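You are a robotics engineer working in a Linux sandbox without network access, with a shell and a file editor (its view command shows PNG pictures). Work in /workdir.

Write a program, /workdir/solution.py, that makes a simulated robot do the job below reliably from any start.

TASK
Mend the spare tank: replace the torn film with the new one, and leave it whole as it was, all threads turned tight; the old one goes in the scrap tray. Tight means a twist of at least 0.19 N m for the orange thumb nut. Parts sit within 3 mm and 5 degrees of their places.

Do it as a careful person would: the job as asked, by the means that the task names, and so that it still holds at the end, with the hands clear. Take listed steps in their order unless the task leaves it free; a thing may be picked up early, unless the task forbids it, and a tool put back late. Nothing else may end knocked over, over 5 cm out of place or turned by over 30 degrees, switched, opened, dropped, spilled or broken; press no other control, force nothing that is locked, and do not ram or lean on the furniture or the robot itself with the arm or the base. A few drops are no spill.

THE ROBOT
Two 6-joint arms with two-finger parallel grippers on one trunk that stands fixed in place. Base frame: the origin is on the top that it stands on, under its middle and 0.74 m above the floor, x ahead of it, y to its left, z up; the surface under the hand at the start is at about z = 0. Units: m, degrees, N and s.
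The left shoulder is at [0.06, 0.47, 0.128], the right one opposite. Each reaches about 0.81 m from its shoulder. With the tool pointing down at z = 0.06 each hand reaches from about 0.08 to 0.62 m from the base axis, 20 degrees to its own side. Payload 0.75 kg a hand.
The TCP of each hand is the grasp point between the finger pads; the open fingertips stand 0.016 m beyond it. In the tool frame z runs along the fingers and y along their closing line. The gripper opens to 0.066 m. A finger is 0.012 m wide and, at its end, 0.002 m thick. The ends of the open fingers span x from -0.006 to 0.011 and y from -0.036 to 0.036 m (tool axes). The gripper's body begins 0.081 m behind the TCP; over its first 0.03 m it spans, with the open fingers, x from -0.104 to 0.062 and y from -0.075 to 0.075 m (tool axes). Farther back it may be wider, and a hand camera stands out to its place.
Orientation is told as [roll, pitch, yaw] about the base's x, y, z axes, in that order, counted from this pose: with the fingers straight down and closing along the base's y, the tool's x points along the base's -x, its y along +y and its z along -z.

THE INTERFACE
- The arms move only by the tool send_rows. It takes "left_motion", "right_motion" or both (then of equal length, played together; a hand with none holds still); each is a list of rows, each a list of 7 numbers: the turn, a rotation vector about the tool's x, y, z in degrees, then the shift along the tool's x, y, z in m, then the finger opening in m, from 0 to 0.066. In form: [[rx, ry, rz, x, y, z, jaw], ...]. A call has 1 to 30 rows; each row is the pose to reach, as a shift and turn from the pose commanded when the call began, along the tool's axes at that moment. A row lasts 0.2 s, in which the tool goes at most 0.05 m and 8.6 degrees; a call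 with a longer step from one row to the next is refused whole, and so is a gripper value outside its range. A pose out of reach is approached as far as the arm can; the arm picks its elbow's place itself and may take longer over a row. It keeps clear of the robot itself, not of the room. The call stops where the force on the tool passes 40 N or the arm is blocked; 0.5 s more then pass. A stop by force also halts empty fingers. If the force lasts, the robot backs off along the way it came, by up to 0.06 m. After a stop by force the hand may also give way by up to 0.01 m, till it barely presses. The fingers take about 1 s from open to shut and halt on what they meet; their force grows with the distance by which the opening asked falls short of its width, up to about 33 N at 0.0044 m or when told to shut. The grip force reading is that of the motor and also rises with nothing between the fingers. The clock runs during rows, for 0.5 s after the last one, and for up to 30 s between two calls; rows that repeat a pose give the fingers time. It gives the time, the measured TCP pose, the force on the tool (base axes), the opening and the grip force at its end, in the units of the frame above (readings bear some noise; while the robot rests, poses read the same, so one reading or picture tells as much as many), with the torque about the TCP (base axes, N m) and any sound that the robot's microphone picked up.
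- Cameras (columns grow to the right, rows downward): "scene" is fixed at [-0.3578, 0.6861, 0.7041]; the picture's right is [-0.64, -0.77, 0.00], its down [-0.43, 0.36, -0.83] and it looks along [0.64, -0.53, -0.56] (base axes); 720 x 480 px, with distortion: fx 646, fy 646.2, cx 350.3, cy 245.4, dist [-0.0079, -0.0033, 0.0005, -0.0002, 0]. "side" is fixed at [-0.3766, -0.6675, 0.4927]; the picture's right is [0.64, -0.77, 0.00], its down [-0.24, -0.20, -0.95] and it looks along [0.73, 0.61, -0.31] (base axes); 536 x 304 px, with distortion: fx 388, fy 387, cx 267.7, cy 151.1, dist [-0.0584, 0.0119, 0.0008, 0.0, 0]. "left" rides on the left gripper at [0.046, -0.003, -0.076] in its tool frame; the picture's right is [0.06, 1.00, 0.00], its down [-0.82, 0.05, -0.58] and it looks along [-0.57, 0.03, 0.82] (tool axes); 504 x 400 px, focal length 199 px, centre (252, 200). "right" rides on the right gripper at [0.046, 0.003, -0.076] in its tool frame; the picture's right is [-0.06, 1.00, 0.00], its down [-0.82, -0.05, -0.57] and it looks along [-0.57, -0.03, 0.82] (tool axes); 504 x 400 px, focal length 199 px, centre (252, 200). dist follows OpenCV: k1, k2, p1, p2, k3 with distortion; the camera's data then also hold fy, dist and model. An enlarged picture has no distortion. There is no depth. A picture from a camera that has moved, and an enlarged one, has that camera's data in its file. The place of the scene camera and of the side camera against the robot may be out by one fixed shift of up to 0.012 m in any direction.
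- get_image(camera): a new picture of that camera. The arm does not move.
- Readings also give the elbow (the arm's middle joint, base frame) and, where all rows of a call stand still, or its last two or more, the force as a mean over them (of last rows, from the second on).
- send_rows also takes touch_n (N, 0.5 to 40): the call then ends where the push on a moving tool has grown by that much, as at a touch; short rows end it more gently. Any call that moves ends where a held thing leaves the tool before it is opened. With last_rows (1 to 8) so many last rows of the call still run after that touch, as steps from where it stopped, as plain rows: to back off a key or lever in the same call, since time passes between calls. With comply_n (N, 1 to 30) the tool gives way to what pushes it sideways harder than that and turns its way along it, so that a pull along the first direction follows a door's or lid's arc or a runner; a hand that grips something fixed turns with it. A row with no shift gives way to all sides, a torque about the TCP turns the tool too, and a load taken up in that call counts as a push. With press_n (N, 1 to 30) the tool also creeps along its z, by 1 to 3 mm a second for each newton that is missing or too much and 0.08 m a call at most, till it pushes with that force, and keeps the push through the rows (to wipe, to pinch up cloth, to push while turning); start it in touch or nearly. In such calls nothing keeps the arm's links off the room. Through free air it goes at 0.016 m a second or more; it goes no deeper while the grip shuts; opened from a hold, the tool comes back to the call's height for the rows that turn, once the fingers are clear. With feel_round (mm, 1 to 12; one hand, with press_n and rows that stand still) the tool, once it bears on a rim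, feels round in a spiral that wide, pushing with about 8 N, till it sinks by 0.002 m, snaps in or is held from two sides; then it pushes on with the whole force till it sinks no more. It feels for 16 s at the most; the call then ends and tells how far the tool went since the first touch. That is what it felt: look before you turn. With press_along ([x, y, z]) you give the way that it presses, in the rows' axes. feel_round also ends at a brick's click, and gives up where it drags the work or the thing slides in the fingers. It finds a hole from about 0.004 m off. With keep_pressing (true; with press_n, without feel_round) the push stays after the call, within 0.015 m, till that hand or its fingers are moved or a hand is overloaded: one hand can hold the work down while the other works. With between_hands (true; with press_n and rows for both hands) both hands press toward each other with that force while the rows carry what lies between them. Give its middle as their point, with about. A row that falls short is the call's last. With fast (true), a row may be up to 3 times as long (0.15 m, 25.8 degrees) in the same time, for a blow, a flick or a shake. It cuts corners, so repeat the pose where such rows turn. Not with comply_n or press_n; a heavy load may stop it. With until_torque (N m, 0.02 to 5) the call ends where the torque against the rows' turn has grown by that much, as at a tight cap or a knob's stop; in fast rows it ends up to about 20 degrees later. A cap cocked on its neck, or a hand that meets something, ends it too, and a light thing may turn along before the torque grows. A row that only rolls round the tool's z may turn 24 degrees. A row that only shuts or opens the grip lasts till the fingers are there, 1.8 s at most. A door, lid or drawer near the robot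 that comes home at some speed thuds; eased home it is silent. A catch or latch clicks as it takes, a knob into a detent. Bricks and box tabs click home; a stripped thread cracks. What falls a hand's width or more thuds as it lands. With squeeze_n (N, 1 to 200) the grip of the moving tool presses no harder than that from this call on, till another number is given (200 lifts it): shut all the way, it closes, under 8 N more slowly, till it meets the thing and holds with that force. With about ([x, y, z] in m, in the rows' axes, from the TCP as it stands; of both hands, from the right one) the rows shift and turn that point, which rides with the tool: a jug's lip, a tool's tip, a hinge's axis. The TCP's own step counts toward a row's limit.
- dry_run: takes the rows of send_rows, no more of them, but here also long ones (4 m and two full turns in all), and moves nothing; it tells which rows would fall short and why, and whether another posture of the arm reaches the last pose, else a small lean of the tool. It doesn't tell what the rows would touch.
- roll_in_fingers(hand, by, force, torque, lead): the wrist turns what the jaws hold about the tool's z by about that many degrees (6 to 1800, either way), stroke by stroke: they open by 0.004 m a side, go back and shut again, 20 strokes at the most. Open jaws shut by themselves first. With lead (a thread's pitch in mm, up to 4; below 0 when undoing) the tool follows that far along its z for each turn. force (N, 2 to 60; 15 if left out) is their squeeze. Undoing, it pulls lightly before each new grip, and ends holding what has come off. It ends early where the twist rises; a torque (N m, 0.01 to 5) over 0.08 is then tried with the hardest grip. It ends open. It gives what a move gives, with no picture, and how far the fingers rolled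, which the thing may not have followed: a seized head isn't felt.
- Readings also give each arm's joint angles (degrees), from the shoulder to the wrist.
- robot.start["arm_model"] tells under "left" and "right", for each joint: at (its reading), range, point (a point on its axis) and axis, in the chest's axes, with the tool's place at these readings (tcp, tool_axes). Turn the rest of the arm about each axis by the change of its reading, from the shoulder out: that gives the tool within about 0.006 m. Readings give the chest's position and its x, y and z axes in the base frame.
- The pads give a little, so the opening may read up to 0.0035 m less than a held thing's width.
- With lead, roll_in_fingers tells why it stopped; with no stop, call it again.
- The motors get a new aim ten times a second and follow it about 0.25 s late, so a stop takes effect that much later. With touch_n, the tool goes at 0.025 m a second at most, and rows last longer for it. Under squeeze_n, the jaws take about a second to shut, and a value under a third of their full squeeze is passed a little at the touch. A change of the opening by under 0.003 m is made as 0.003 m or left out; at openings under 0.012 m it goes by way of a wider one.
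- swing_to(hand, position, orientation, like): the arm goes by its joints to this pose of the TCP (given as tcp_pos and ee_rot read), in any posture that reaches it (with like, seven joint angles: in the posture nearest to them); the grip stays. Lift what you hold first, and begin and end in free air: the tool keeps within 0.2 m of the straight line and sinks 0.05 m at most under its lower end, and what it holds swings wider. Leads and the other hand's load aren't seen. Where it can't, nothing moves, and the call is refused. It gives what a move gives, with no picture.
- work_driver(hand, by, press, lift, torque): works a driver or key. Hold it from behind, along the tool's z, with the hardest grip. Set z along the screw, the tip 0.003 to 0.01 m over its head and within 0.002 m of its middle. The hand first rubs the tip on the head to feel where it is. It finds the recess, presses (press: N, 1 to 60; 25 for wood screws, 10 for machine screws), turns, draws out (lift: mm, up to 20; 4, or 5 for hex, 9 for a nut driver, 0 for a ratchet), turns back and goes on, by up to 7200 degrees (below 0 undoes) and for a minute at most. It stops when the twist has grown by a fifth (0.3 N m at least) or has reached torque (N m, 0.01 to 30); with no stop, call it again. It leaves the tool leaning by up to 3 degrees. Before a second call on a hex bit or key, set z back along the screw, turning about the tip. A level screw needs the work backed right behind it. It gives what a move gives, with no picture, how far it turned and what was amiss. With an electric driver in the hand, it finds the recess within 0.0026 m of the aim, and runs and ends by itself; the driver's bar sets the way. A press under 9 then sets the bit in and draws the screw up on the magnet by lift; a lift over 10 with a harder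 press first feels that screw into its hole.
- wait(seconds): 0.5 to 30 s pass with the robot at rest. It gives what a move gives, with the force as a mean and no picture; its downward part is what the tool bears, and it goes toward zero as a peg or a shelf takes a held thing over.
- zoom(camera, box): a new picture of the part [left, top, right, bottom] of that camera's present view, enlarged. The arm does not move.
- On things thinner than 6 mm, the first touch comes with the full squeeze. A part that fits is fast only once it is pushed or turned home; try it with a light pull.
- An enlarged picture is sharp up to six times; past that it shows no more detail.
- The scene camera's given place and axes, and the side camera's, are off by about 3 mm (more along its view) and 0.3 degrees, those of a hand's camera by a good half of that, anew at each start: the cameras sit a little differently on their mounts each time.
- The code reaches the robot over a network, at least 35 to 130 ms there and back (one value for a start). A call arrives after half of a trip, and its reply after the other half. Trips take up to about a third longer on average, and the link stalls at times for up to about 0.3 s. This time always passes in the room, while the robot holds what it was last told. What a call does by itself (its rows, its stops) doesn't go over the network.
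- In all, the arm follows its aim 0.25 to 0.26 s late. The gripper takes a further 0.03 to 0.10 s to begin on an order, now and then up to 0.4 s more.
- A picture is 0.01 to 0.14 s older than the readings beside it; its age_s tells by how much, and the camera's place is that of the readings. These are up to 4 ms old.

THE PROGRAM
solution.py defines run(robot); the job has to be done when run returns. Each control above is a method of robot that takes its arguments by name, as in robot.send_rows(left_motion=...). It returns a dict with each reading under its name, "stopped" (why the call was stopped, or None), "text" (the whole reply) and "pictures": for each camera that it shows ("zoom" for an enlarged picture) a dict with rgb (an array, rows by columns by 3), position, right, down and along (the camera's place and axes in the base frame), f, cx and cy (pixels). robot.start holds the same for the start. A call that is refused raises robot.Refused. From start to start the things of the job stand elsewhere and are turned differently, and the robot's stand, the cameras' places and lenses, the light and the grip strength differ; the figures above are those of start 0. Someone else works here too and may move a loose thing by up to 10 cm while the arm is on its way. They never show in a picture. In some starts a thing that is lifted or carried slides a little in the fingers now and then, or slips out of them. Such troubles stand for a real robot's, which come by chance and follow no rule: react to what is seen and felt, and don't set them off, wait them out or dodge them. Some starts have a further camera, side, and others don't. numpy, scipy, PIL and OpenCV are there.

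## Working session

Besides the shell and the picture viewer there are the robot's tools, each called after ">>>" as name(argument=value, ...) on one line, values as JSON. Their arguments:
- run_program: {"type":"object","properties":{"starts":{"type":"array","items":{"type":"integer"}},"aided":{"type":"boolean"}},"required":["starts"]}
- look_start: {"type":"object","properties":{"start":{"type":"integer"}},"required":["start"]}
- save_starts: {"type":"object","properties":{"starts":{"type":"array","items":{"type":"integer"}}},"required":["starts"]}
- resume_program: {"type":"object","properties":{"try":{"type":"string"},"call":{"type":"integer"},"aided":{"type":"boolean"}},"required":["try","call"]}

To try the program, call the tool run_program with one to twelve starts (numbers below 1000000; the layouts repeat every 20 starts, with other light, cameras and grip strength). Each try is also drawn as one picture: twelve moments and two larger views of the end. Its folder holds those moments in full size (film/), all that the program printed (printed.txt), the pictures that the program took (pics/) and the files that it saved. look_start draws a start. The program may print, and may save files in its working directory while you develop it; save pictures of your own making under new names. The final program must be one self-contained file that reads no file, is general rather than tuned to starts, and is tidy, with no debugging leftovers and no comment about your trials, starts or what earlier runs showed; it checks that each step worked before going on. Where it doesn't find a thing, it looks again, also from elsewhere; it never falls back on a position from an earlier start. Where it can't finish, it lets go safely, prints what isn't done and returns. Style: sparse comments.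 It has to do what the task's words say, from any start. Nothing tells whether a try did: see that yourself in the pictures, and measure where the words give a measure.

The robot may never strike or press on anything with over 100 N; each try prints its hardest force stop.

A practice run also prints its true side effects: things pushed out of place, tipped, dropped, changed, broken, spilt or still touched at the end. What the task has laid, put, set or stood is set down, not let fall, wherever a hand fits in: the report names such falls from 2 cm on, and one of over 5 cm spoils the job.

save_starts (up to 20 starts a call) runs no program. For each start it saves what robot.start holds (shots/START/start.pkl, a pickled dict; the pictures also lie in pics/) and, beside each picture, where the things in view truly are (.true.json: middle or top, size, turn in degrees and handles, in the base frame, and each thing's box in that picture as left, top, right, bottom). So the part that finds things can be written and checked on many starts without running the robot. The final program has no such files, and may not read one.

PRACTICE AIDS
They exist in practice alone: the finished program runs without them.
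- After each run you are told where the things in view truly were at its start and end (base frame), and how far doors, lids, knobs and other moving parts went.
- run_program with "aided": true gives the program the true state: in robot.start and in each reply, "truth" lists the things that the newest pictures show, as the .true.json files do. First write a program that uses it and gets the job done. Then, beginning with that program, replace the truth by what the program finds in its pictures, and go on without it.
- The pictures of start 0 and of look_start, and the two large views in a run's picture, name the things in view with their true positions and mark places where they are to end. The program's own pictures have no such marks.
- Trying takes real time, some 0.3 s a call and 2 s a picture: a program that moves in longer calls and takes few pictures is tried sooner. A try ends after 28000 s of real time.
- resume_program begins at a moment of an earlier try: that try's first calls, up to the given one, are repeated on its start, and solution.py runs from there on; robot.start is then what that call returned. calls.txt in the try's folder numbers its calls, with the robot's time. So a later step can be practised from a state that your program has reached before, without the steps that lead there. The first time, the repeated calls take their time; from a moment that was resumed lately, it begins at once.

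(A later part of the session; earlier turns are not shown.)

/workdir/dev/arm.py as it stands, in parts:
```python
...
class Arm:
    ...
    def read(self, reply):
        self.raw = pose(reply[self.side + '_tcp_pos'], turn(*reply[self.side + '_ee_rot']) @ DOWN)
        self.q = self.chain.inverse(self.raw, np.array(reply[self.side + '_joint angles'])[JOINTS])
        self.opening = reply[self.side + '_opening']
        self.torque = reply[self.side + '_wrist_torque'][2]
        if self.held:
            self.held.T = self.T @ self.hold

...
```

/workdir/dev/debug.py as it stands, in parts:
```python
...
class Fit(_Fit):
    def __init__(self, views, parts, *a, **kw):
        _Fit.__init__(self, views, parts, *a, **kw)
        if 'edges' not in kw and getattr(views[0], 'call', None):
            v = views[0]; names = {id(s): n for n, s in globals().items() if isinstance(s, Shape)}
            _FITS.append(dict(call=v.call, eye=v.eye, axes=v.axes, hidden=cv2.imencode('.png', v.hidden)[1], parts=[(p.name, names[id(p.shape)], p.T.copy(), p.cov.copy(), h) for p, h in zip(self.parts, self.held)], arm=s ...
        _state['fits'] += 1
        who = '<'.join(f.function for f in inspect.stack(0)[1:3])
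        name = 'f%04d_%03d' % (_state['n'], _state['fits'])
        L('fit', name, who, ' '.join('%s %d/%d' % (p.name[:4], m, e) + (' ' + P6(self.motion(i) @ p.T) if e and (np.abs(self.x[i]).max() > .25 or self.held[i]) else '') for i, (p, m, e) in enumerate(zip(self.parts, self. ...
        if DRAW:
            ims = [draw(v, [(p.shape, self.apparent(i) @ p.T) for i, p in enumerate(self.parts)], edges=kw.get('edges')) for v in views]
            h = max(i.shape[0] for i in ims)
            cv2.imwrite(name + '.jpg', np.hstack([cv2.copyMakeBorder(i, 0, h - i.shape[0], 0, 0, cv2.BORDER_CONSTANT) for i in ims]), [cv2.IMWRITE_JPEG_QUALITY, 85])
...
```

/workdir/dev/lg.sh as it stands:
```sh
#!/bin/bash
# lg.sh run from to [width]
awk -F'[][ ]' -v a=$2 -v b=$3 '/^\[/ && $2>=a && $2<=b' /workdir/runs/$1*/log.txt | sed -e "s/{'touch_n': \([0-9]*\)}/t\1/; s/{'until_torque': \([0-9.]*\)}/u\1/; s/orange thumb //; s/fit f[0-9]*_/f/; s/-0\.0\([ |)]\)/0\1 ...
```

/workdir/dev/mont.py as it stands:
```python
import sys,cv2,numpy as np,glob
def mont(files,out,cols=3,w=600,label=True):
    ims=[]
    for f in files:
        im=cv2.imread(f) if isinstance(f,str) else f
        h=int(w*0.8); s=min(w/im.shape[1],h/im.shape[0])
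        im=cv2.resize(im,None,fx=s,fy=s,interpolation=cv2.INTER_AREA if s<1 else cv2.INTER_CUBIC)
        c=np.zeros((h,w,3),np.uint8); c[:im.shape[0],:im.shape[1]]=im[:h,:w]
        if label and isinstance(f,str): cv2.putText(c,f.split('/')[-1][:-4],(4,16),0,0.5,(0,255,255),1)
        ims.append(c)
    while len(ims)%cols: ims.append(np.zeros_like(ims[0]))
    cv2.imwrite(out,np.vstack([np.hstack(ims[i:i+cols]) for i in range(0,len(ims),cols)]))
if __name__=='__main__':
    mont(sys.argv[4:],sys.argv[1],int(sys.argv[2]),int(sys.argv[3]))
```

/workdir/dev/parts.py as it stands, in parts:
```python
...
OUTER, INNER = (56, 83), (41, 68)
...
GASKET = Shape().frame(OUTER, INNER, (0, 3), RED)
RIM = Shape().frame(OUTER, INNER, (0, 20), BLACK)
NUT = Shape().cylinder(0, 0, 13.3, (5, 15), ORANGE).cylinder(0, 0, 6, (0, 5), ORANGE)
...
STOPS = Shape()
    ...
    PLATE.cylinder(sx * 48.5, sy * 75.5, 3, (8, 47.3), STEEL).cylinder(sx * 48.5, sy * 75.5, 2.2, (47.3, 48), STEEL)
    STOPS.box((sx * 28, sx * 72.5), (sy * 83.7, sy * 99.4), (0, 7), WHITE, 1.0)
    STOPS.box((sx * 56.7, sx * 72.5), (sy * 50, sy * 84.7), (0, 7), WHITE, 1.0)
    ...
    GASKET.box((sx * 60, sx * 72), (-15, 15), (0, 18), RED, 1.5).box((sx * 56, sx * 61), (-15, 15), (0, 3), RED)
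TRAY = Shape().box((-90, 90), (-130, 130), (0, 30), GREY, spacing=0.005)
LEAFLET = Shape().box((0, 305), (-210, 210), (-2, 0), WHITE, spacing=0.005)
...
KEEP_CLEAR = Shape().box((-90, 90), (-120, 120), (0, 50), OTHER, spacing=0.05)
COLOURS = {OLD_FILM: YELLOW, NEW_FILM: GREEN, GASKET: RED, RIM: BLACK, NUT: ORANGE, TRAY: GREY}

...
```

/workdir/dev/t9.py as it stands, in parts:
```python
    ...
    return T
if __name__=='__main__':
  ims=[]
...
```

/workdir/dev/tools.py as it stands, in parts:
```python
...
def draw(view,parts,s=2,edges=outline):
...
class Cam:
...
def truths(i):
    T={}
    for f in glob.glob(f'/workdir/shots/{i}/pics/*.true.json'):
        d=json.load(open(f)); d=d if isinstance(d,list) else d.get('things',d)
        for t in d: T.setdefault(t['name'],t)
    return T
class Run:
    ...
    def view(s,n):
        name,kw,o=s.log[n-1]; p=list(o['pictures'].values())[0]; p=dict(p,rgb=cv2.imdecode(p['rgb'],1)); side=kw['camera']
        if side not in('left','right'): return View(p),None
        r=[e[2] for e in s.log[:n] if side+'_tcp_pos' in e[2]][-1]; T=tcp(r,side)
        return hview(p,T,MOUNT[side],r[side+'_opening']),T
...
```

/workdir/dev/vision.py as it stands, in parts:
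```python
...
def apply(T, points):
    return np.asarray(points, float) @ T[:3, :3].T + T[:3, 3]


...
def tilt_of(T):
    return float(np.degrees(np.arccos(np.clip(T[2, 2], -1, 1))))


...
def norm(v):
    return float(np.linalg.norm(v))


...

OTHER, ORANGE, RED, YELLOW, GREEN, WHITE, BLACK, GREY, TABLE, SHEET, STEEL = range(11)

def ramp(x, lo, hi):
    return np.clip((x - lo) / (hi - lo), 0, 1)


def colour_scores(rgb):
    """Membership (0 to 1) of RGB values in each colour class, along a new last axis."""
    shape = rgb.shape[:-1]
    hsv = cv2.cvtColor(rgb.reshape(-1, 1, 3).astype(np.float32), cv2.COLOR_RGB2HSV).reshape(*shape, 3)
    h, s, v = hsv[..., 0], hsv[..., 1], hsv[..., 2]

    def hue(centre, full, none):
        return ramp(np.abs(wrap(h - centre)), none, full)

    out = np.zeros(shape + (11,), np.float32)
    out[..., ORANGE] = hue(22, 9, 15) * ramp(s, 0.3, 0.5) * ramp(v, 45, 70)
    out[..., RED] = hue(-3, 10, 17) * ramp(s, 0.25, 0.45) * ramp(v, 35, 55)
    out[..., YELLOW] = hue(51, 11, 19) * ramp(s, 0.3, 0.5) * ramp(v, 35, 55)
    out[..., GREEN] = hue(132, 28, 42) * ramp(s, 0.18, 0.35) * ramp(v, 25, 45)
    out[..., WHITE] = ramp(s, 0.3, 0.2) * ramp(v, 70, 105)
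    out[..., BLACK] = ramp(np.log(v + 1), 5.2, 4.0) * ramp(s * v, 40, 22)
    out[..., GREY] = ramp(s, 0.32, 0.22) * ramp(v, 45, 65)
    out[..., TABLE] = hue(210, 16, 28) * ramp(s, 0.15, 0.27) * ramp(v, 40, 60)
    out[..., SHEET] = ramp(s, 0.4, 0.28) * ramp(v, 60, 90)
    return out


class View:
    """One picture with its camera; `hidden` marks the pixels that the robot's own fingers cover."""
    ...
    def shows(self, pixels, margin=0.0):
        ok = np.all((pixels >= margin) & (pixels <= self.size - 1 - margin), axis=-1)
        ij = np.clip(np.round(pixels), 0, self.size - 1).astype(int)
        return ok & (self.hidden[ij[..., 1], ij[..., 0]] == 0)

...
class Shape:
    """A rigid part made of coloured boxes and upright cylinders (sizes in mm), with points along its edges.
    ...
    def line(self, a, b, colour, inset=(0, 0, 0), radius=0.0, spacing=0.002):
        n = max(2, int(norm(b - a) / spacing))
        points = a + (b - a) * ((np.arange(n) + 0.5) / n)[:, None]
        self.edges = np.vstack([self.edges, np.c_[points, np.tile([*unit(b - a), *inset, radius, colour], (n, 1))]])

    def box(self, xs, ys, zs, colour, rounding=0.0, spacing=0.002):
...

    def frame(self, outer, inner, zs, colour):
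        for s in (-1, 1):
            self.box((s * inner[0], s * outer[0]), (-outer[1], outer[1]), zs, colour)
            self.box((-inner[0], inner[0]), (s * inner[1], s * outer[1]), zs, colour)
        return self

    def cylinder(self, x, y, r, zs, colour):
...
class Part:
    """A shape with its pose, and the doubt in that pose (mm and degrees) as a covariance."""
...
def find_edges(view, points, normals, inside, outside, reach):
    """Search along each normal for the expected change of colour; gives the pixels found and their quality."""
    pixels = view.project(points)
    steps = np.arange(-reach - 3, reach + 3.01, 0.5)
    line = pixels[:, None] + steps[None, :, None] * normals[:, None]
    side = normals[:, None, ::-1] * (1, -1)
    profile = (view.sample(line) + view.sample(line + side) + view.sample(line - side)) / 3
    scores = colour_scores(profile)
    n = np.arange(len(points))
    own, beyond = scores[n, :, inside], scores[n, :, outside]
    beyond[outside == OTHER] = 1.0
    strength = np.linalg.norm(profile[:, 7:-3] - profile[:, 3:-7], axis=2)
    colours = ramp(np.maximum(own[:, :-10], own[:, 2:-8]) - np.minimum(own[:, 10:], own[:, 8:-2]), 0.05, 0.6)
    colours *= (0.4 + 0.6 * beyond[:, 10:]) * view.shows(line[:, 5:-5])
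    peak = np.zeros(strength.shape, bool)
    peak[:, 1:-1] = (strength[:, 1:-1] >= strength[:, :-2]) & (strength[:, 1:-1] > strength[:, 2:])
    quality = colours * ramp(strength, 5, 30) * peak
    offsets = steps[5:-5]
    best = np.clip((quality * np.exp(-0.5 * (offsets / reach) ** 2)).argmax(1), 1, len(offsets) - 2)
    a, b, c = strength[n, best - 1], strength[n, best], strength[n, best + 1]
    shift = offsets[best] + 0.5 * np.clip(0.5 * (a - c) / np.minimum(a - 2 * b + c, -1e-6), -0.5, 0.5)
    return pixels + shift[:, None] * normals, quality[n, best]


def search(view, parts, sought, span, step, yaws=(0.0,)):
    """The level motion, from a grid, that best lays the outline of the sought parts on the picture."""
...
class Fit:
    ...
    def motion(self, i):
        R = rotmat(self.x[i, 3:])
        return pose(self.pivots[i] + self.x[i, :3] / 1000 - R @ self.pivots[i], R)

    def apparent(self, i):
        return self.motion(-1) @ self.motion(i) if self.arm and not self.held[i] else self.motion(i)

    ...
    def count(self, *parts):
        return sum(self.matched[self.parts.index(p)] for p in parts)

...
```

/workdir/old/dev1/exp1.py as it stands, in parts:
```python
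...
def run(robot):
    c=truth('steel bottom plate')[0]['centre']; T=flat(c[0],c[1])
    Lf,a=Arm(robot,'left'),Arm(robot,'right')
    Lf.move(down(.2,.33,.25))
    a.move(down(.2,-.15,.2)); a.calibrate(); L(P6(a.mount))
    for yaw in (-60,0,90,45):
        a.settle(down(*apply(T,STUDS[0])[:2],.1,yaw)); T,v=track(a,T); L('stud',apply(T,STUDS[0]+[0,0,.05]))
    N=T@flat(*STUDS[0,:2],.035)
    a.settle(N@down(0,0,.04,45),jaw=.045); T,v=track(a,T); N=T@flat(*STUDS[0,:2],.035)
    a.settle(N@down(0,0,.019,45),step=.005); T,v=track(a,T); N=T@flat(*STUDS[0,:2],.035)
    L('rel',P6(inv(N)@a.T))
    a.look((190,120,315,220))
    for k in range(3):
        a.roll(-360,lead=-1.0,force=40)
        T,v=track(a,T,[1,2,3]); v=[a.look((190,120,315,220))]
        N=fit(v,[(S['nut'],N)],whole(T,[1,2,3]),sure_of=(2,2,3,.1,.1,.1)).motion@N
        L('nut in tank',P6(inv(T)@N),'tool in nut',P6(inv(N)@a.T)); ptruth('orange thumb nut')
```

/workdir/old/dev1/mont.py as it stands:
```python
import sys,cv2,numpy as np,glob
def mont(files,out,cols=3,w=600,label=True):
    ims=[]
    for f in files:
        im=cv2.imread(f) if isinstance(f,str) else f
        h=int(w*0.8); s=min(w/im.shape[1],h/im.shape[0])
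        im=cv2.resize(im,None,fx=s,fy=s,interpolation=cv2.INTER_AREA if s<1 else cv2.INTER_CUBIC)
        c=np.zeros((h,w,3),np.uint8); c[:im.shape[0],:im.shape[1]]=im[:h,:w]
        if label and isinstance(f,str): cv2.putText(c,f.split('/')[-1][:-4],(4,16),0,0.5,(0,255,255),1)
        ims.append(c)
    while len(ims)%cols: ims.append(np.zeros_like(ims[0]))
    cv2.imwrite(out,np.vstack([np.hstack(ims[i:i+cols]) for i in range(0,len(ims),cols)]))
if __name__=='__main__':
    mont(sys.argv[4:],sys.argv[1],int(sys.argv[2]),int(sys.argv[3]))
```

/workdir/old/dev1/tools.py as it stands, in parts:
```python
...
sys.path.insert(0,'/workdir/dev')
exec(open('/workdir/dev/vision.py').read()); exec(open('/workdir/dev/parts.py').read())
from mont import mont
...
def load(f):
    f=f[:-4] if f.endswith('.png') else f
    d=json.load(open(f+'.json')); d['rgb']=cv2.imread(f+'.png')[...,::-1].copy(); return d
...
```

```bash
cd /workdir/runs; python3 - <<'EOF'
import cv2,numpy as np
a=[cv2.imread(f) for f in ['015_start40/f0176_053.jpg','015_start40/f0203_067.jpg']]
cv2.imwrite('/tmp/a.jpg',np.hstack(a))
EOF
/workdir/dev/lg.sh 015_start59 147 159 | grep -v "TRUTH [^b]"
```

```text
[147 396s] f045 sight<set_down stop 5/7 gask 18/18 nut 44/53 (194.7 78.4 0|0.0 0 0) arm [0.74 0.47 -0.5 -0.05 0.05 0.25]
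[147 396s] STEP taking the rim and the gasket off
[148 398s] send l 5 [196.7 84.1 91.4] [1.1 -2.6 -176.1] F [0.6 -0.3 -1.8] Tz 0 op 39.7 0 rise<travel
[149 402s] send l 19 [295.4 43.5 91.3] [-2.8 0 -86.7] F [-1.7 3.3 -0.3] Tz -0.03 op 29.8 0 travel<approach
[150 402s] f046 sight<approach stop 110/136 plat 65/94 torn 49/56 gask 36/63 rim 188/356 arm [-0.15 -2.24 0.71 0.42 0.21 -0.74]
[151 404s] send l 5 [292.9 39.5 61.3] [-3.0 0.6 -87.2] F [0.2 1.3 0.1] Tz 0.03 op 29.8 0.1 settle<approach
[152 404s] f047 sight<approach stop 68/101 plat 61/69 torn 59/94 gask 57/78 rim 180/286 arm [0.42 0.34 -0.12 -0.04 -0.17 0.25]
[153 407s] send l 9 t5 [293.5 39.6 36. ] [-2.8 0.5 -87.3] F [-0.3 0.3 1.3] Tz 0.05 op 29.8 0 lower<approach
[154 408s] send l 3 t5 [293.9 40.8 34.8] [-2.6 0.6 -87.2] F [1.5 -3.5 -1.5] Tz -0.03 op 29.8 0 lower<approach
[155 410s] send l 2 [293.7 40.7 34.7] [-2.6 0.5 -87.2] F [1.4 -2.9 -0.2] Tz 0 op 14.6 33.3 grip<take
[156 413s] send l 18 t10 [292.3 41. 50.1] [-3.1 1.3 -87.1] F [2.4 0.2 -4.8] Tz -0.06 op 14.6 33.0 STOP row 11 take<bring
[156 413s] TRUTH black tank rim (339 10 36 y-90 t5)
[157 415s] send l 13 t10 [293.1 41. 53.2] [-3.9 1.0 -87.0] F [0.9 -2.0 -2.8] Tz -0.09 op 14.9 33.0 STOP row 9 take<bring
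[157 415s] TRUTH black tank rim (339 10 37 y-90 t6)
[158 417s] send l 12 t10 [293.2 40.9 53.6] [-3.9 1.1 -86.9] F [1.5 -1.2 -3.1] Tz -0.14 op 14.9 33.3 STOP row 7 take<bring
[158 417s] TRUTH black tank rim (339 10 37 y-90 t7)
[159 419s] send l 12 t10 [293.3 41. 51.8] [-3.8 1.0 -87.0] F [1.0 -0.7 -2.1] Tz -0.02 op 14.8 32.6 STOP row 6 take<bring
[159 419s] TRUTH black tank rim (340 10 36 y-90 t6)
[159 419s] Traceback (most recent call last):
[159 419s] real time 563 cpu 16
```

View /tmp/a.jpg

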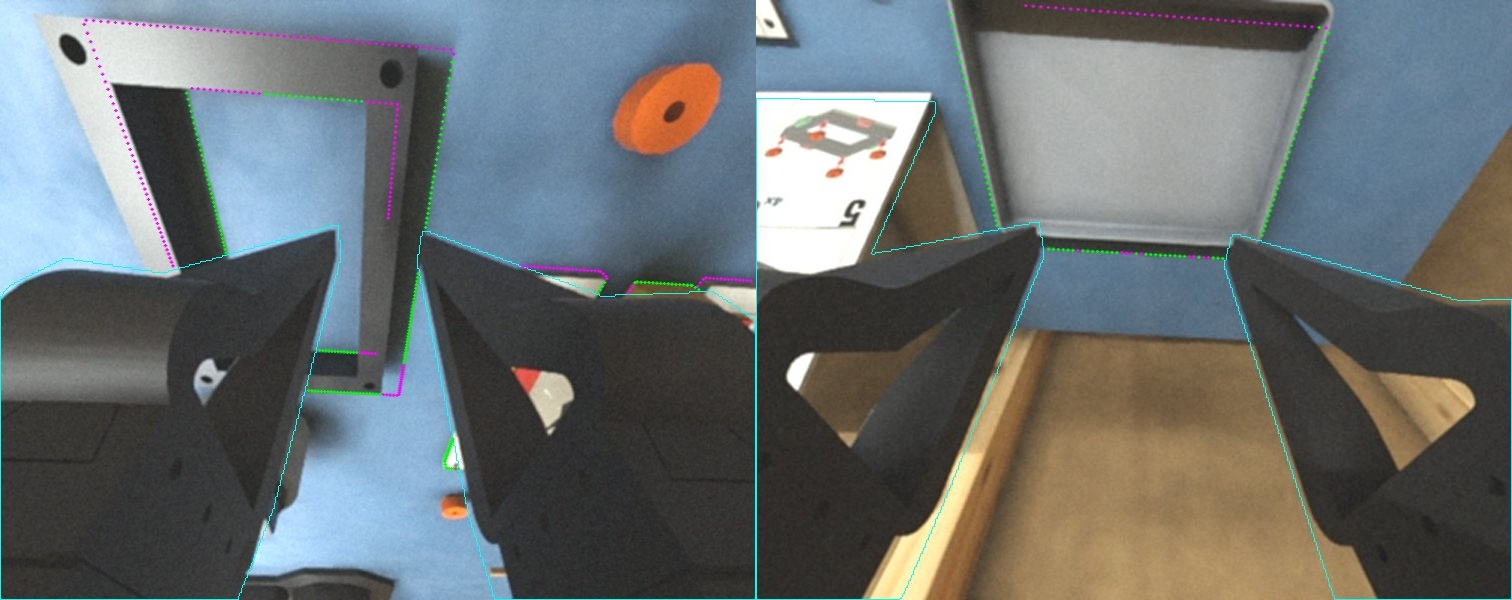

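```bash
cd /workdir; cat > dev/refit.py <<'EOF'
exec(open('/workdir/dev/tools.py').read())
def records(run):
    R = Run(run)
    for r in pickle.load(open('/workdir/runs/%s/fits.pkl' % run, 'rb')):
        if r['who'] == 'sight': yield R, r
def true_of(R, call, name):
    for _, _, o in R.log[:call][::-1]:
        ts = [t for t in o.get('truth') or [] if name in t['name']]
        if ts: return ts
def rebuild(R, r):
    o = R.log[r['call'] - 1][2]; p = list(o['pictures'].values())[0]
    v = View(dict(p, rgb=cv2.imdecode(p['rgb'], 1))); v.eye, v.axes, v.hidden = r['eye'], r['axes'], cv2.imdecode(r['hidden'], 0)
    arm = Cam(r['arm'][0], [1] * 6); arm.cov = r['arm'][1]; parts = []
    for name, shape, T, cov, held in r['parts']:
        p = Part(name, globals()[shape], T); p.cov = cov; parts.append(p)
        if held: arm.held = p
    return v, parts, arm
def refit(R, r):
    v, parts, arm = rebuild(R, r); first = {}
    for k in r['first']:
        mover = (parts + [arm])[k]; sought = [mover] if mover is not arm else [p for p in parts if p is not arm.held]
        d = np.sqrt(np.diag(arm.cov + sought[0].cov)); span = min(0.045, 2.5 * np.hypot(d[:2].max() / 1000, np.radians(d[3:5].max()) * norm(v.eye - sought[0].T[:3, 3])))
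        first = {mover: search(v, parts, sought, span, max(0.002, span / 12), np.arange(-3, 4) * min(3.0, d[5]))}
    return Fit([v], parts, r['reaches'], arm, first), v, parts, arm
def show(fit, v, s=1.5):
    return draw(v, [Part('', p.shape, fit.apparent(i) @ p.T) for i, p in enumerate(fit.parts)], s)
if __name__ == '__main__':
    ims = []
    for run in ['015_start40', '015_start46', '015_start53', '015_start59']:
        for R, r in records(run):
            names = [p[0] for p in r['parts']]
            if 'rim' not in names: continue
            i = names.index('rim')
            if r['expected'][i] < 170 or names.count('nut') > 2: continue
            fit, v, parts, arm = refit(R, r)
            t = true_of(R, r['call'], 'rim')[0]; off = parts[0].T[:3, 3] - np.r_[truths(int(run.split('start')[1]) % 20)['steel bottom plate']['centre'][:2], 0]
            T = fit.motion(i) @ parts[i].T
            print(run[-2:], r['call'], 'H' if r['parts'][i][4] else ' ', '%d/%d -> %d/%d' % (r['matched'][i], r['expected'][i], fit.matched[i], fit.expected[i]), 'err', ((apply(T, (0, 0, .01)) - off - t['centre']) * 1000).round(1), 'tilt %.1f' % tilt_of(T), t['tilt'])
            if r['parts'][i][4] or parts[i].T[2, 3] < 0.01: ims.append(show(fit, v, 1))
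    ims = ims[:12]; ims += [ims[0] * 0] * (12 - len(ims))
    cv2.imwrite('/tmp/a.jpg', np.vstack([np.hstack(ims[k:k + 4]) for k in (0, 4, 8)]))
EOF
python3 dev/refit.py
```

```text
40 94   87/194 -> 87/194 err [ 0.3  0.  -0. ] tilt 0.0 0
40 159   144/345 -> 144/345 err [ 0.3  0.  -0. ] tilt 0.0 0
40 162   135/327 -> 135/327 err [ 0.3  0.  -0. ] tilt 0.0 0
40 167 H 177/237 -> 177/237 err [-0.1  1.   0.5] tilt 1.1 2
40 171 H 185/237 -> 185/237 err [ 1.6  0.6 -1.3] tilt 0.4 1
40 176   146/310 -> 146/310 err [11.4 -1.3 -0. ] tilt 0.2 0
40 191   16/208 -> 16/208 err [10.9 -1.6 -0.1] tilt 0.2 0
46 110   107/224 -> 107/224 err [ 0.1  0.  -0. ] tilt 0.0 0
46 115   67/187 -> 67/187 err [ 0.1  0.  -0. ] tilt 0.0 0
46 179   162/351 -> 162/351 err [ 0.1  0.  -0.1] tilt 0.0 0
46 182   139/329 -> 139/329 err [ 0.1  0.  -0.1] tilt 0.0 0
46 186 H 174/239 -> 174/239 err [ 0.3  0.4 -0.3] tilt 3.3 4
46 190 H 136/240 -> 136/240 err [-1.3  1.9 -0. ] tilt 0.5 1
46 195   143/292 -> 143/292 err [ 8.9  1.7 -0. ] tilt 0.0 0
46 212   58/178 -> 58/178 err [ 9.5  3.  -0.1] tilt 0.0 0
53 126   115/181 -> 116/181 err [ 0.2  0.1 -0. ] tilt 0.0 0
53 164   157/325 -> 157/325 err [ 1.2  0.1 -0. ] tilt 0.0 0
53 167   160/322 -> 160/322 err [ 1.2  0.1 -0.1] tilt 0.0 0
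53 172 H 189/221 -> 189/221 err [ 0.  -0.1 -0.2] tilt 2.8 3
53 175 H 197/221 -> 197/221 err [-0.6  1.3 -1.9] tilt 0.5 1
53 181   146/291 -> 146/291 err [ 9.1  2.7 -0.1] tilt 0.0 0
53 195   76/202 -> 76/202 err [ 9.5  2.2 -0.2] tilt 0.0 0
59 82   153/287 -> 153/287 err [ 0.2  1.  -0.1] tilt 0.0 0
59 84   131/222 -> 131/222 err [ 0.2  1.  -0.1] tilt 0.0 0
59 150   188/356 -> 187/356 err [ 0.2  1.  -0.1] tilt 0.0 0
59 152   180/286 -> 180/286 err [ 0.2  1.  -0.1] tilt 0.0 0
```

View /tmp/a.jpg

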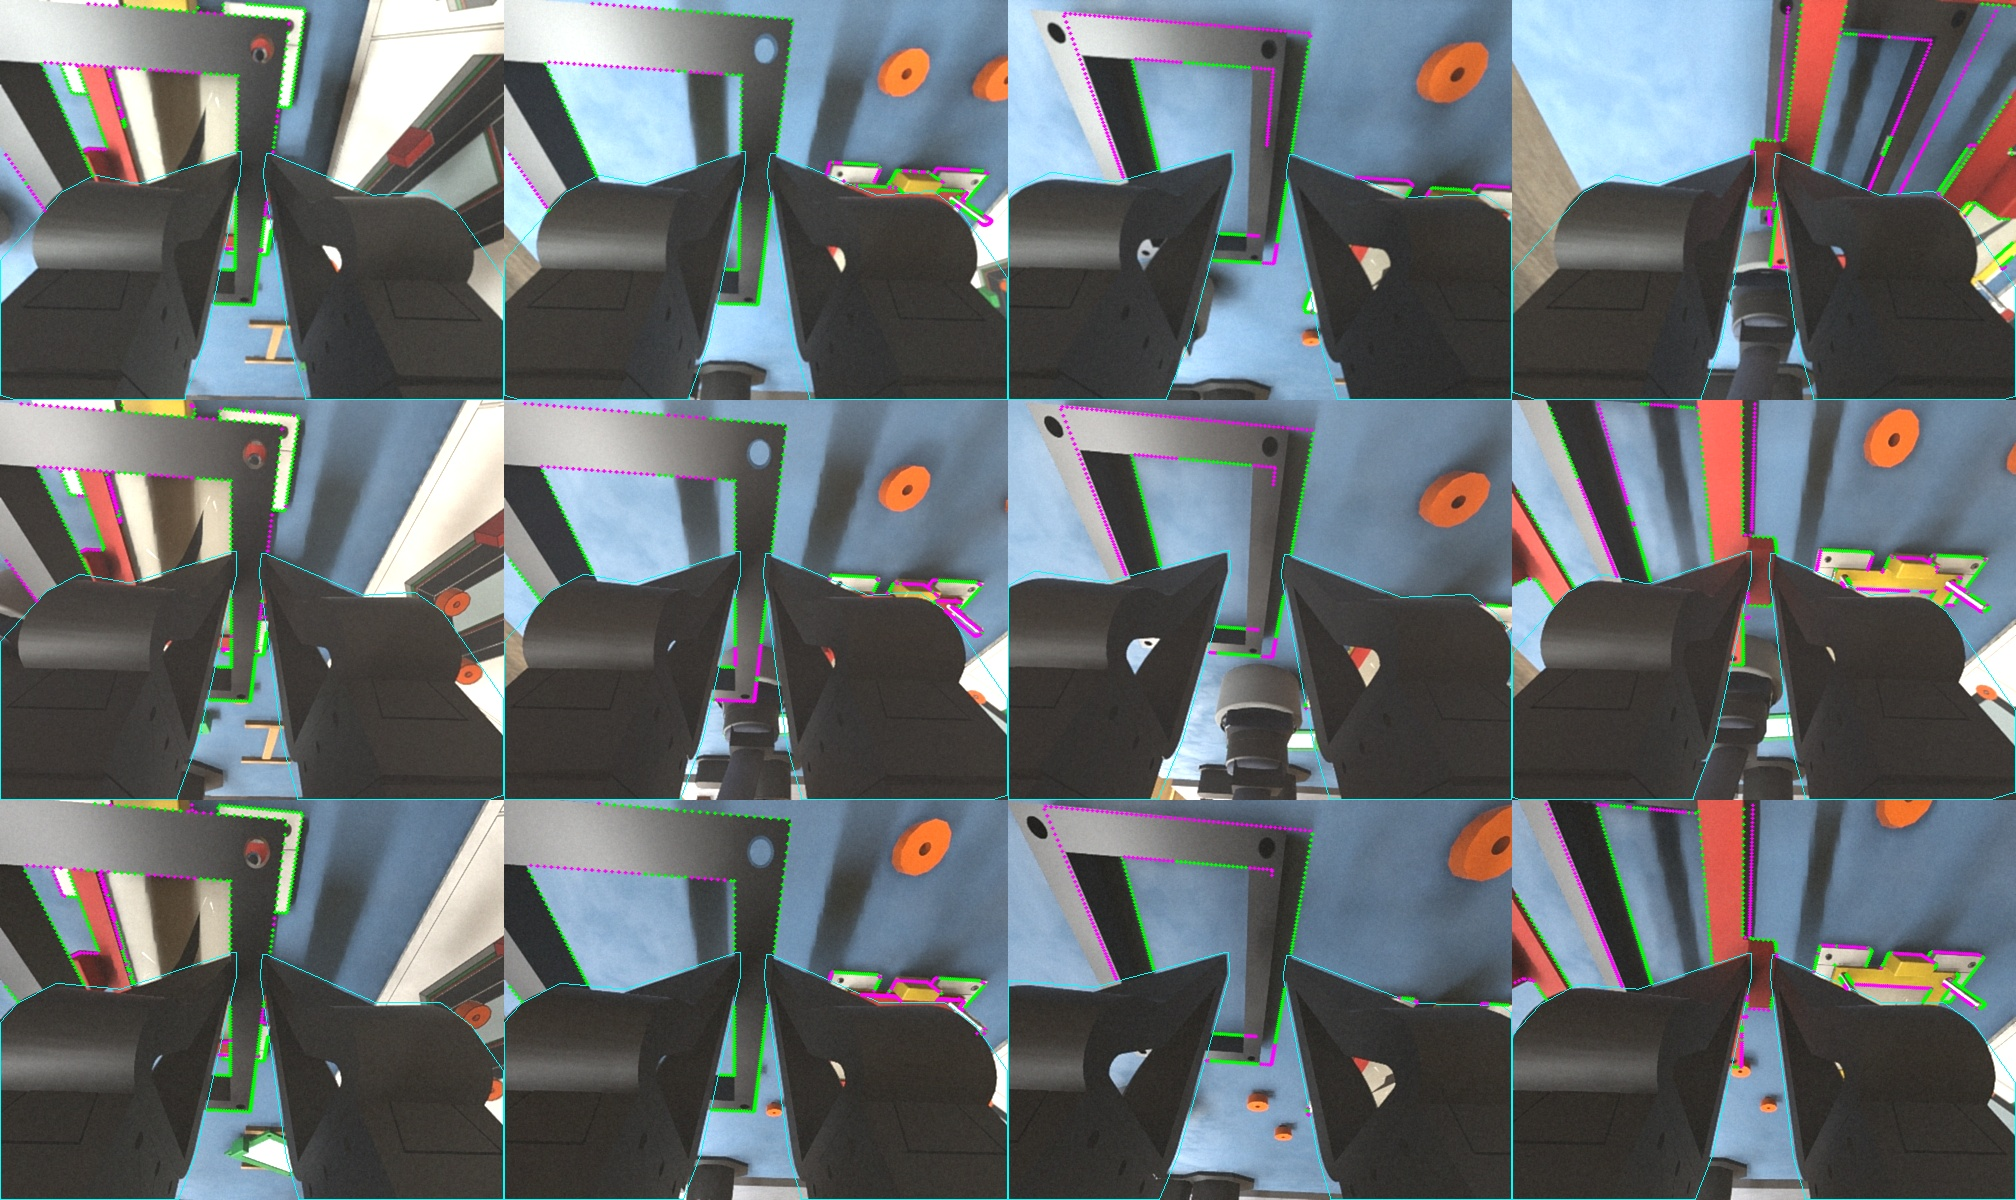

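```bash
cd /workdir; python3 - <<'EOF'
p='/workdir/dev/vision.py'; s=open(p).read()
s=s.replace("OTHER, ORANGE, RED, YELLOW, GREEN, WHITE, BLACK, GREY, TABLE, SHEET, STEEL = range(11)","OTHER, ORANGE, RED, YELLOW, GREEN, WHITE, BLACK, GLOSSY, GREY, TABLE, SHEET, STEEL = range(12)")
s=s.replace("shape + (11,)","shape + (STEEL + 1,)")
s=s.replace("""    out[..., GREY] =""","""    out[..., GLOSSY] = 0.3 * out[..., BLACK] + 0.7 * ramp(s, 0.3, 0.15)
    out[..., GREY] =""")
s=s.replace("""    colours *= (0.4 + 0.6 * beyond[:, 10:]) * view.shows(line[:, 5:-5])
""","""    colours *= 0.4 + 0.6 * beyond[:, 10:]
    # A glossy black face may show in any shade, so there any sharp change counts for something.
    colours = np.maximum(colours, 0.5 * ((inside == GLOSSY) | (outside == GLOSSY))[:, None]) * view.shows(line[:, 5:-5])
""")
s=s.replace("""    def frame(self, outer, inner, zs, colour):
        for s in (-1, 1):
            self.box((s * inner[0], s * outer[0]), (-outer[1], outer[1]), zs, colour)
            self.box((-inner[0], inner[0]), (s * inner[1], s * outer[1]), zs, colour)""","""    def frame(self, outer, inner, zs, colour, spacing=0.002):
        for s in (-1, 1):
            self.box((s * inner[0], s * outer[0]), (-outer[1], outer[1]), zs, colour, spacing=spacing)
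            self.box((-inner[0], inner[0]), (s * inner[1], s * outer[1]), zs, colour, spacing=spacing)""")
open(p,'w').write(s)
p='/workdir/dev/parts.py'; s=open(p).read()
s=s.replace("RIM = Shape().frame(OUTER, INNER, (0, 20), BLACK)","RIM = Shape().frame(OUTER, INNER, (0, 19.99), BLACK).frame(OUTER, INNER, (19.99, 20), GLOSSY, 0.004)")
s=s.replace("""    STOPS.box((sx * 28""","""    RIM.cylinder(sx * 48.5, sy * 75.5, 4, (20, 20.01), BLACK)
    STOPS.box((sx * 28""")
s=s.replace("TRAY = Shape().box((-90, 90), (-130, 130), (0, 30), GREY, spacing=0.005)","TRAY = Shape().frame((90, 130), (86, 126), (0, 30), GREY, 0.005).box((-88, 88), (-128, 128), (0, 4), GREY, spacing=1)")
s=s.replace("RIM: BLACK,","RIM: GLOSSY,")
open(p,'w').write(s)
EOF
python3 dev/refit.py
```

```text
40 94   87/194 -> 351/436 err [ 0.3  0.  -0. ] tilt 0.0 0
40 159   144/345 -> 400/504 err [ 0.3  0.  -0.1] tilt 0.0 0
40 162   135/327 -> 370/496 err [ 0.3  0.  -0. ] tilt 0.0 0
40 167 H 177/237 -> 341/404 err [-0.1  1.   0.4] tilt 1.1 2
40 171 H 185/237 -> 356/405 err [ 1.6  0.6 -1.4] tilt 0.3 1
40 176   146/310 -> 487/610 err [ 1.6  0.3 -0. ] tilt 0.1 0
40 191   16/208 -> 51/524 err [11.  -1.6 -0. ] tilt 0.2 0
46 110   107/224 -> 394/494 err [ 0.1  0.  -0. ] tilt 0.0 0
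46 115   67/187 -> 348/422 err [ 0.1  0.  -0. ] tilt 0.0 0
46 179   162/351 -> 418/529 err [ 0.1  0.  -0. ] tilt 0.0 0
46 182   139/329 -> 380/503 err [ 0.1  0.  -0.1] tilt 0.0 0
46 186 H 174/239 -> 345/410 err [ 0.3  0.4 -0.3] tilt 3.3 4
46 190 H 136/240 -> 346/409 err [-1.3  1.9 -0.1] tilt 0.6 1
46 195   143/292 -> 505/620 err [ 0.7  1.7 -0. ] tilt 0.1 0
46 212   58/178 -> 74/279 err [9.5 2.9 0. ] tilt 0.1 0
53 126   115/181 -> 318/374 err [ 0.2  0.1 -0. ] tilt 0.0 0
53 164   157/325 -> 435/540 err [ 1.2  0.1 -0. ] tilt 0.0 0
53 167   160/322 -> 368/488 err [ 1.2  0.1 -0.1] tilt 0.0 0
53 172 H 189/221 -> 325/374 err [ 0.  -0.1 -0.3] tilt 2.8 3
53 175 H 197/221 -> 340/376 err [-0.6  1.3 -1.9] tilt 0.5 1
53 181   146/291 -> 478/606 err [ 1.5  2.4 -0.1] tilt 0.1 0
53 195   76/202 -> 103/394 err [ 9.5  2.1 -0.2] tilt 0.0 0
59 82   153/287 -> 355/516 err [ 0.2  1.  -0.1] tilt 0.0 0
59 84   131/222 -> 235/431 err [ 0.2  1.  -0.1] tilt 0.0 0
59 150   188/356 -> 340/506 err [ 0.2  1.  -0.1] tilt 0.0 0
59 152   180/286 -> 305/451 err [ 0.2  1.  -0.1] tilt 0.0 0
```

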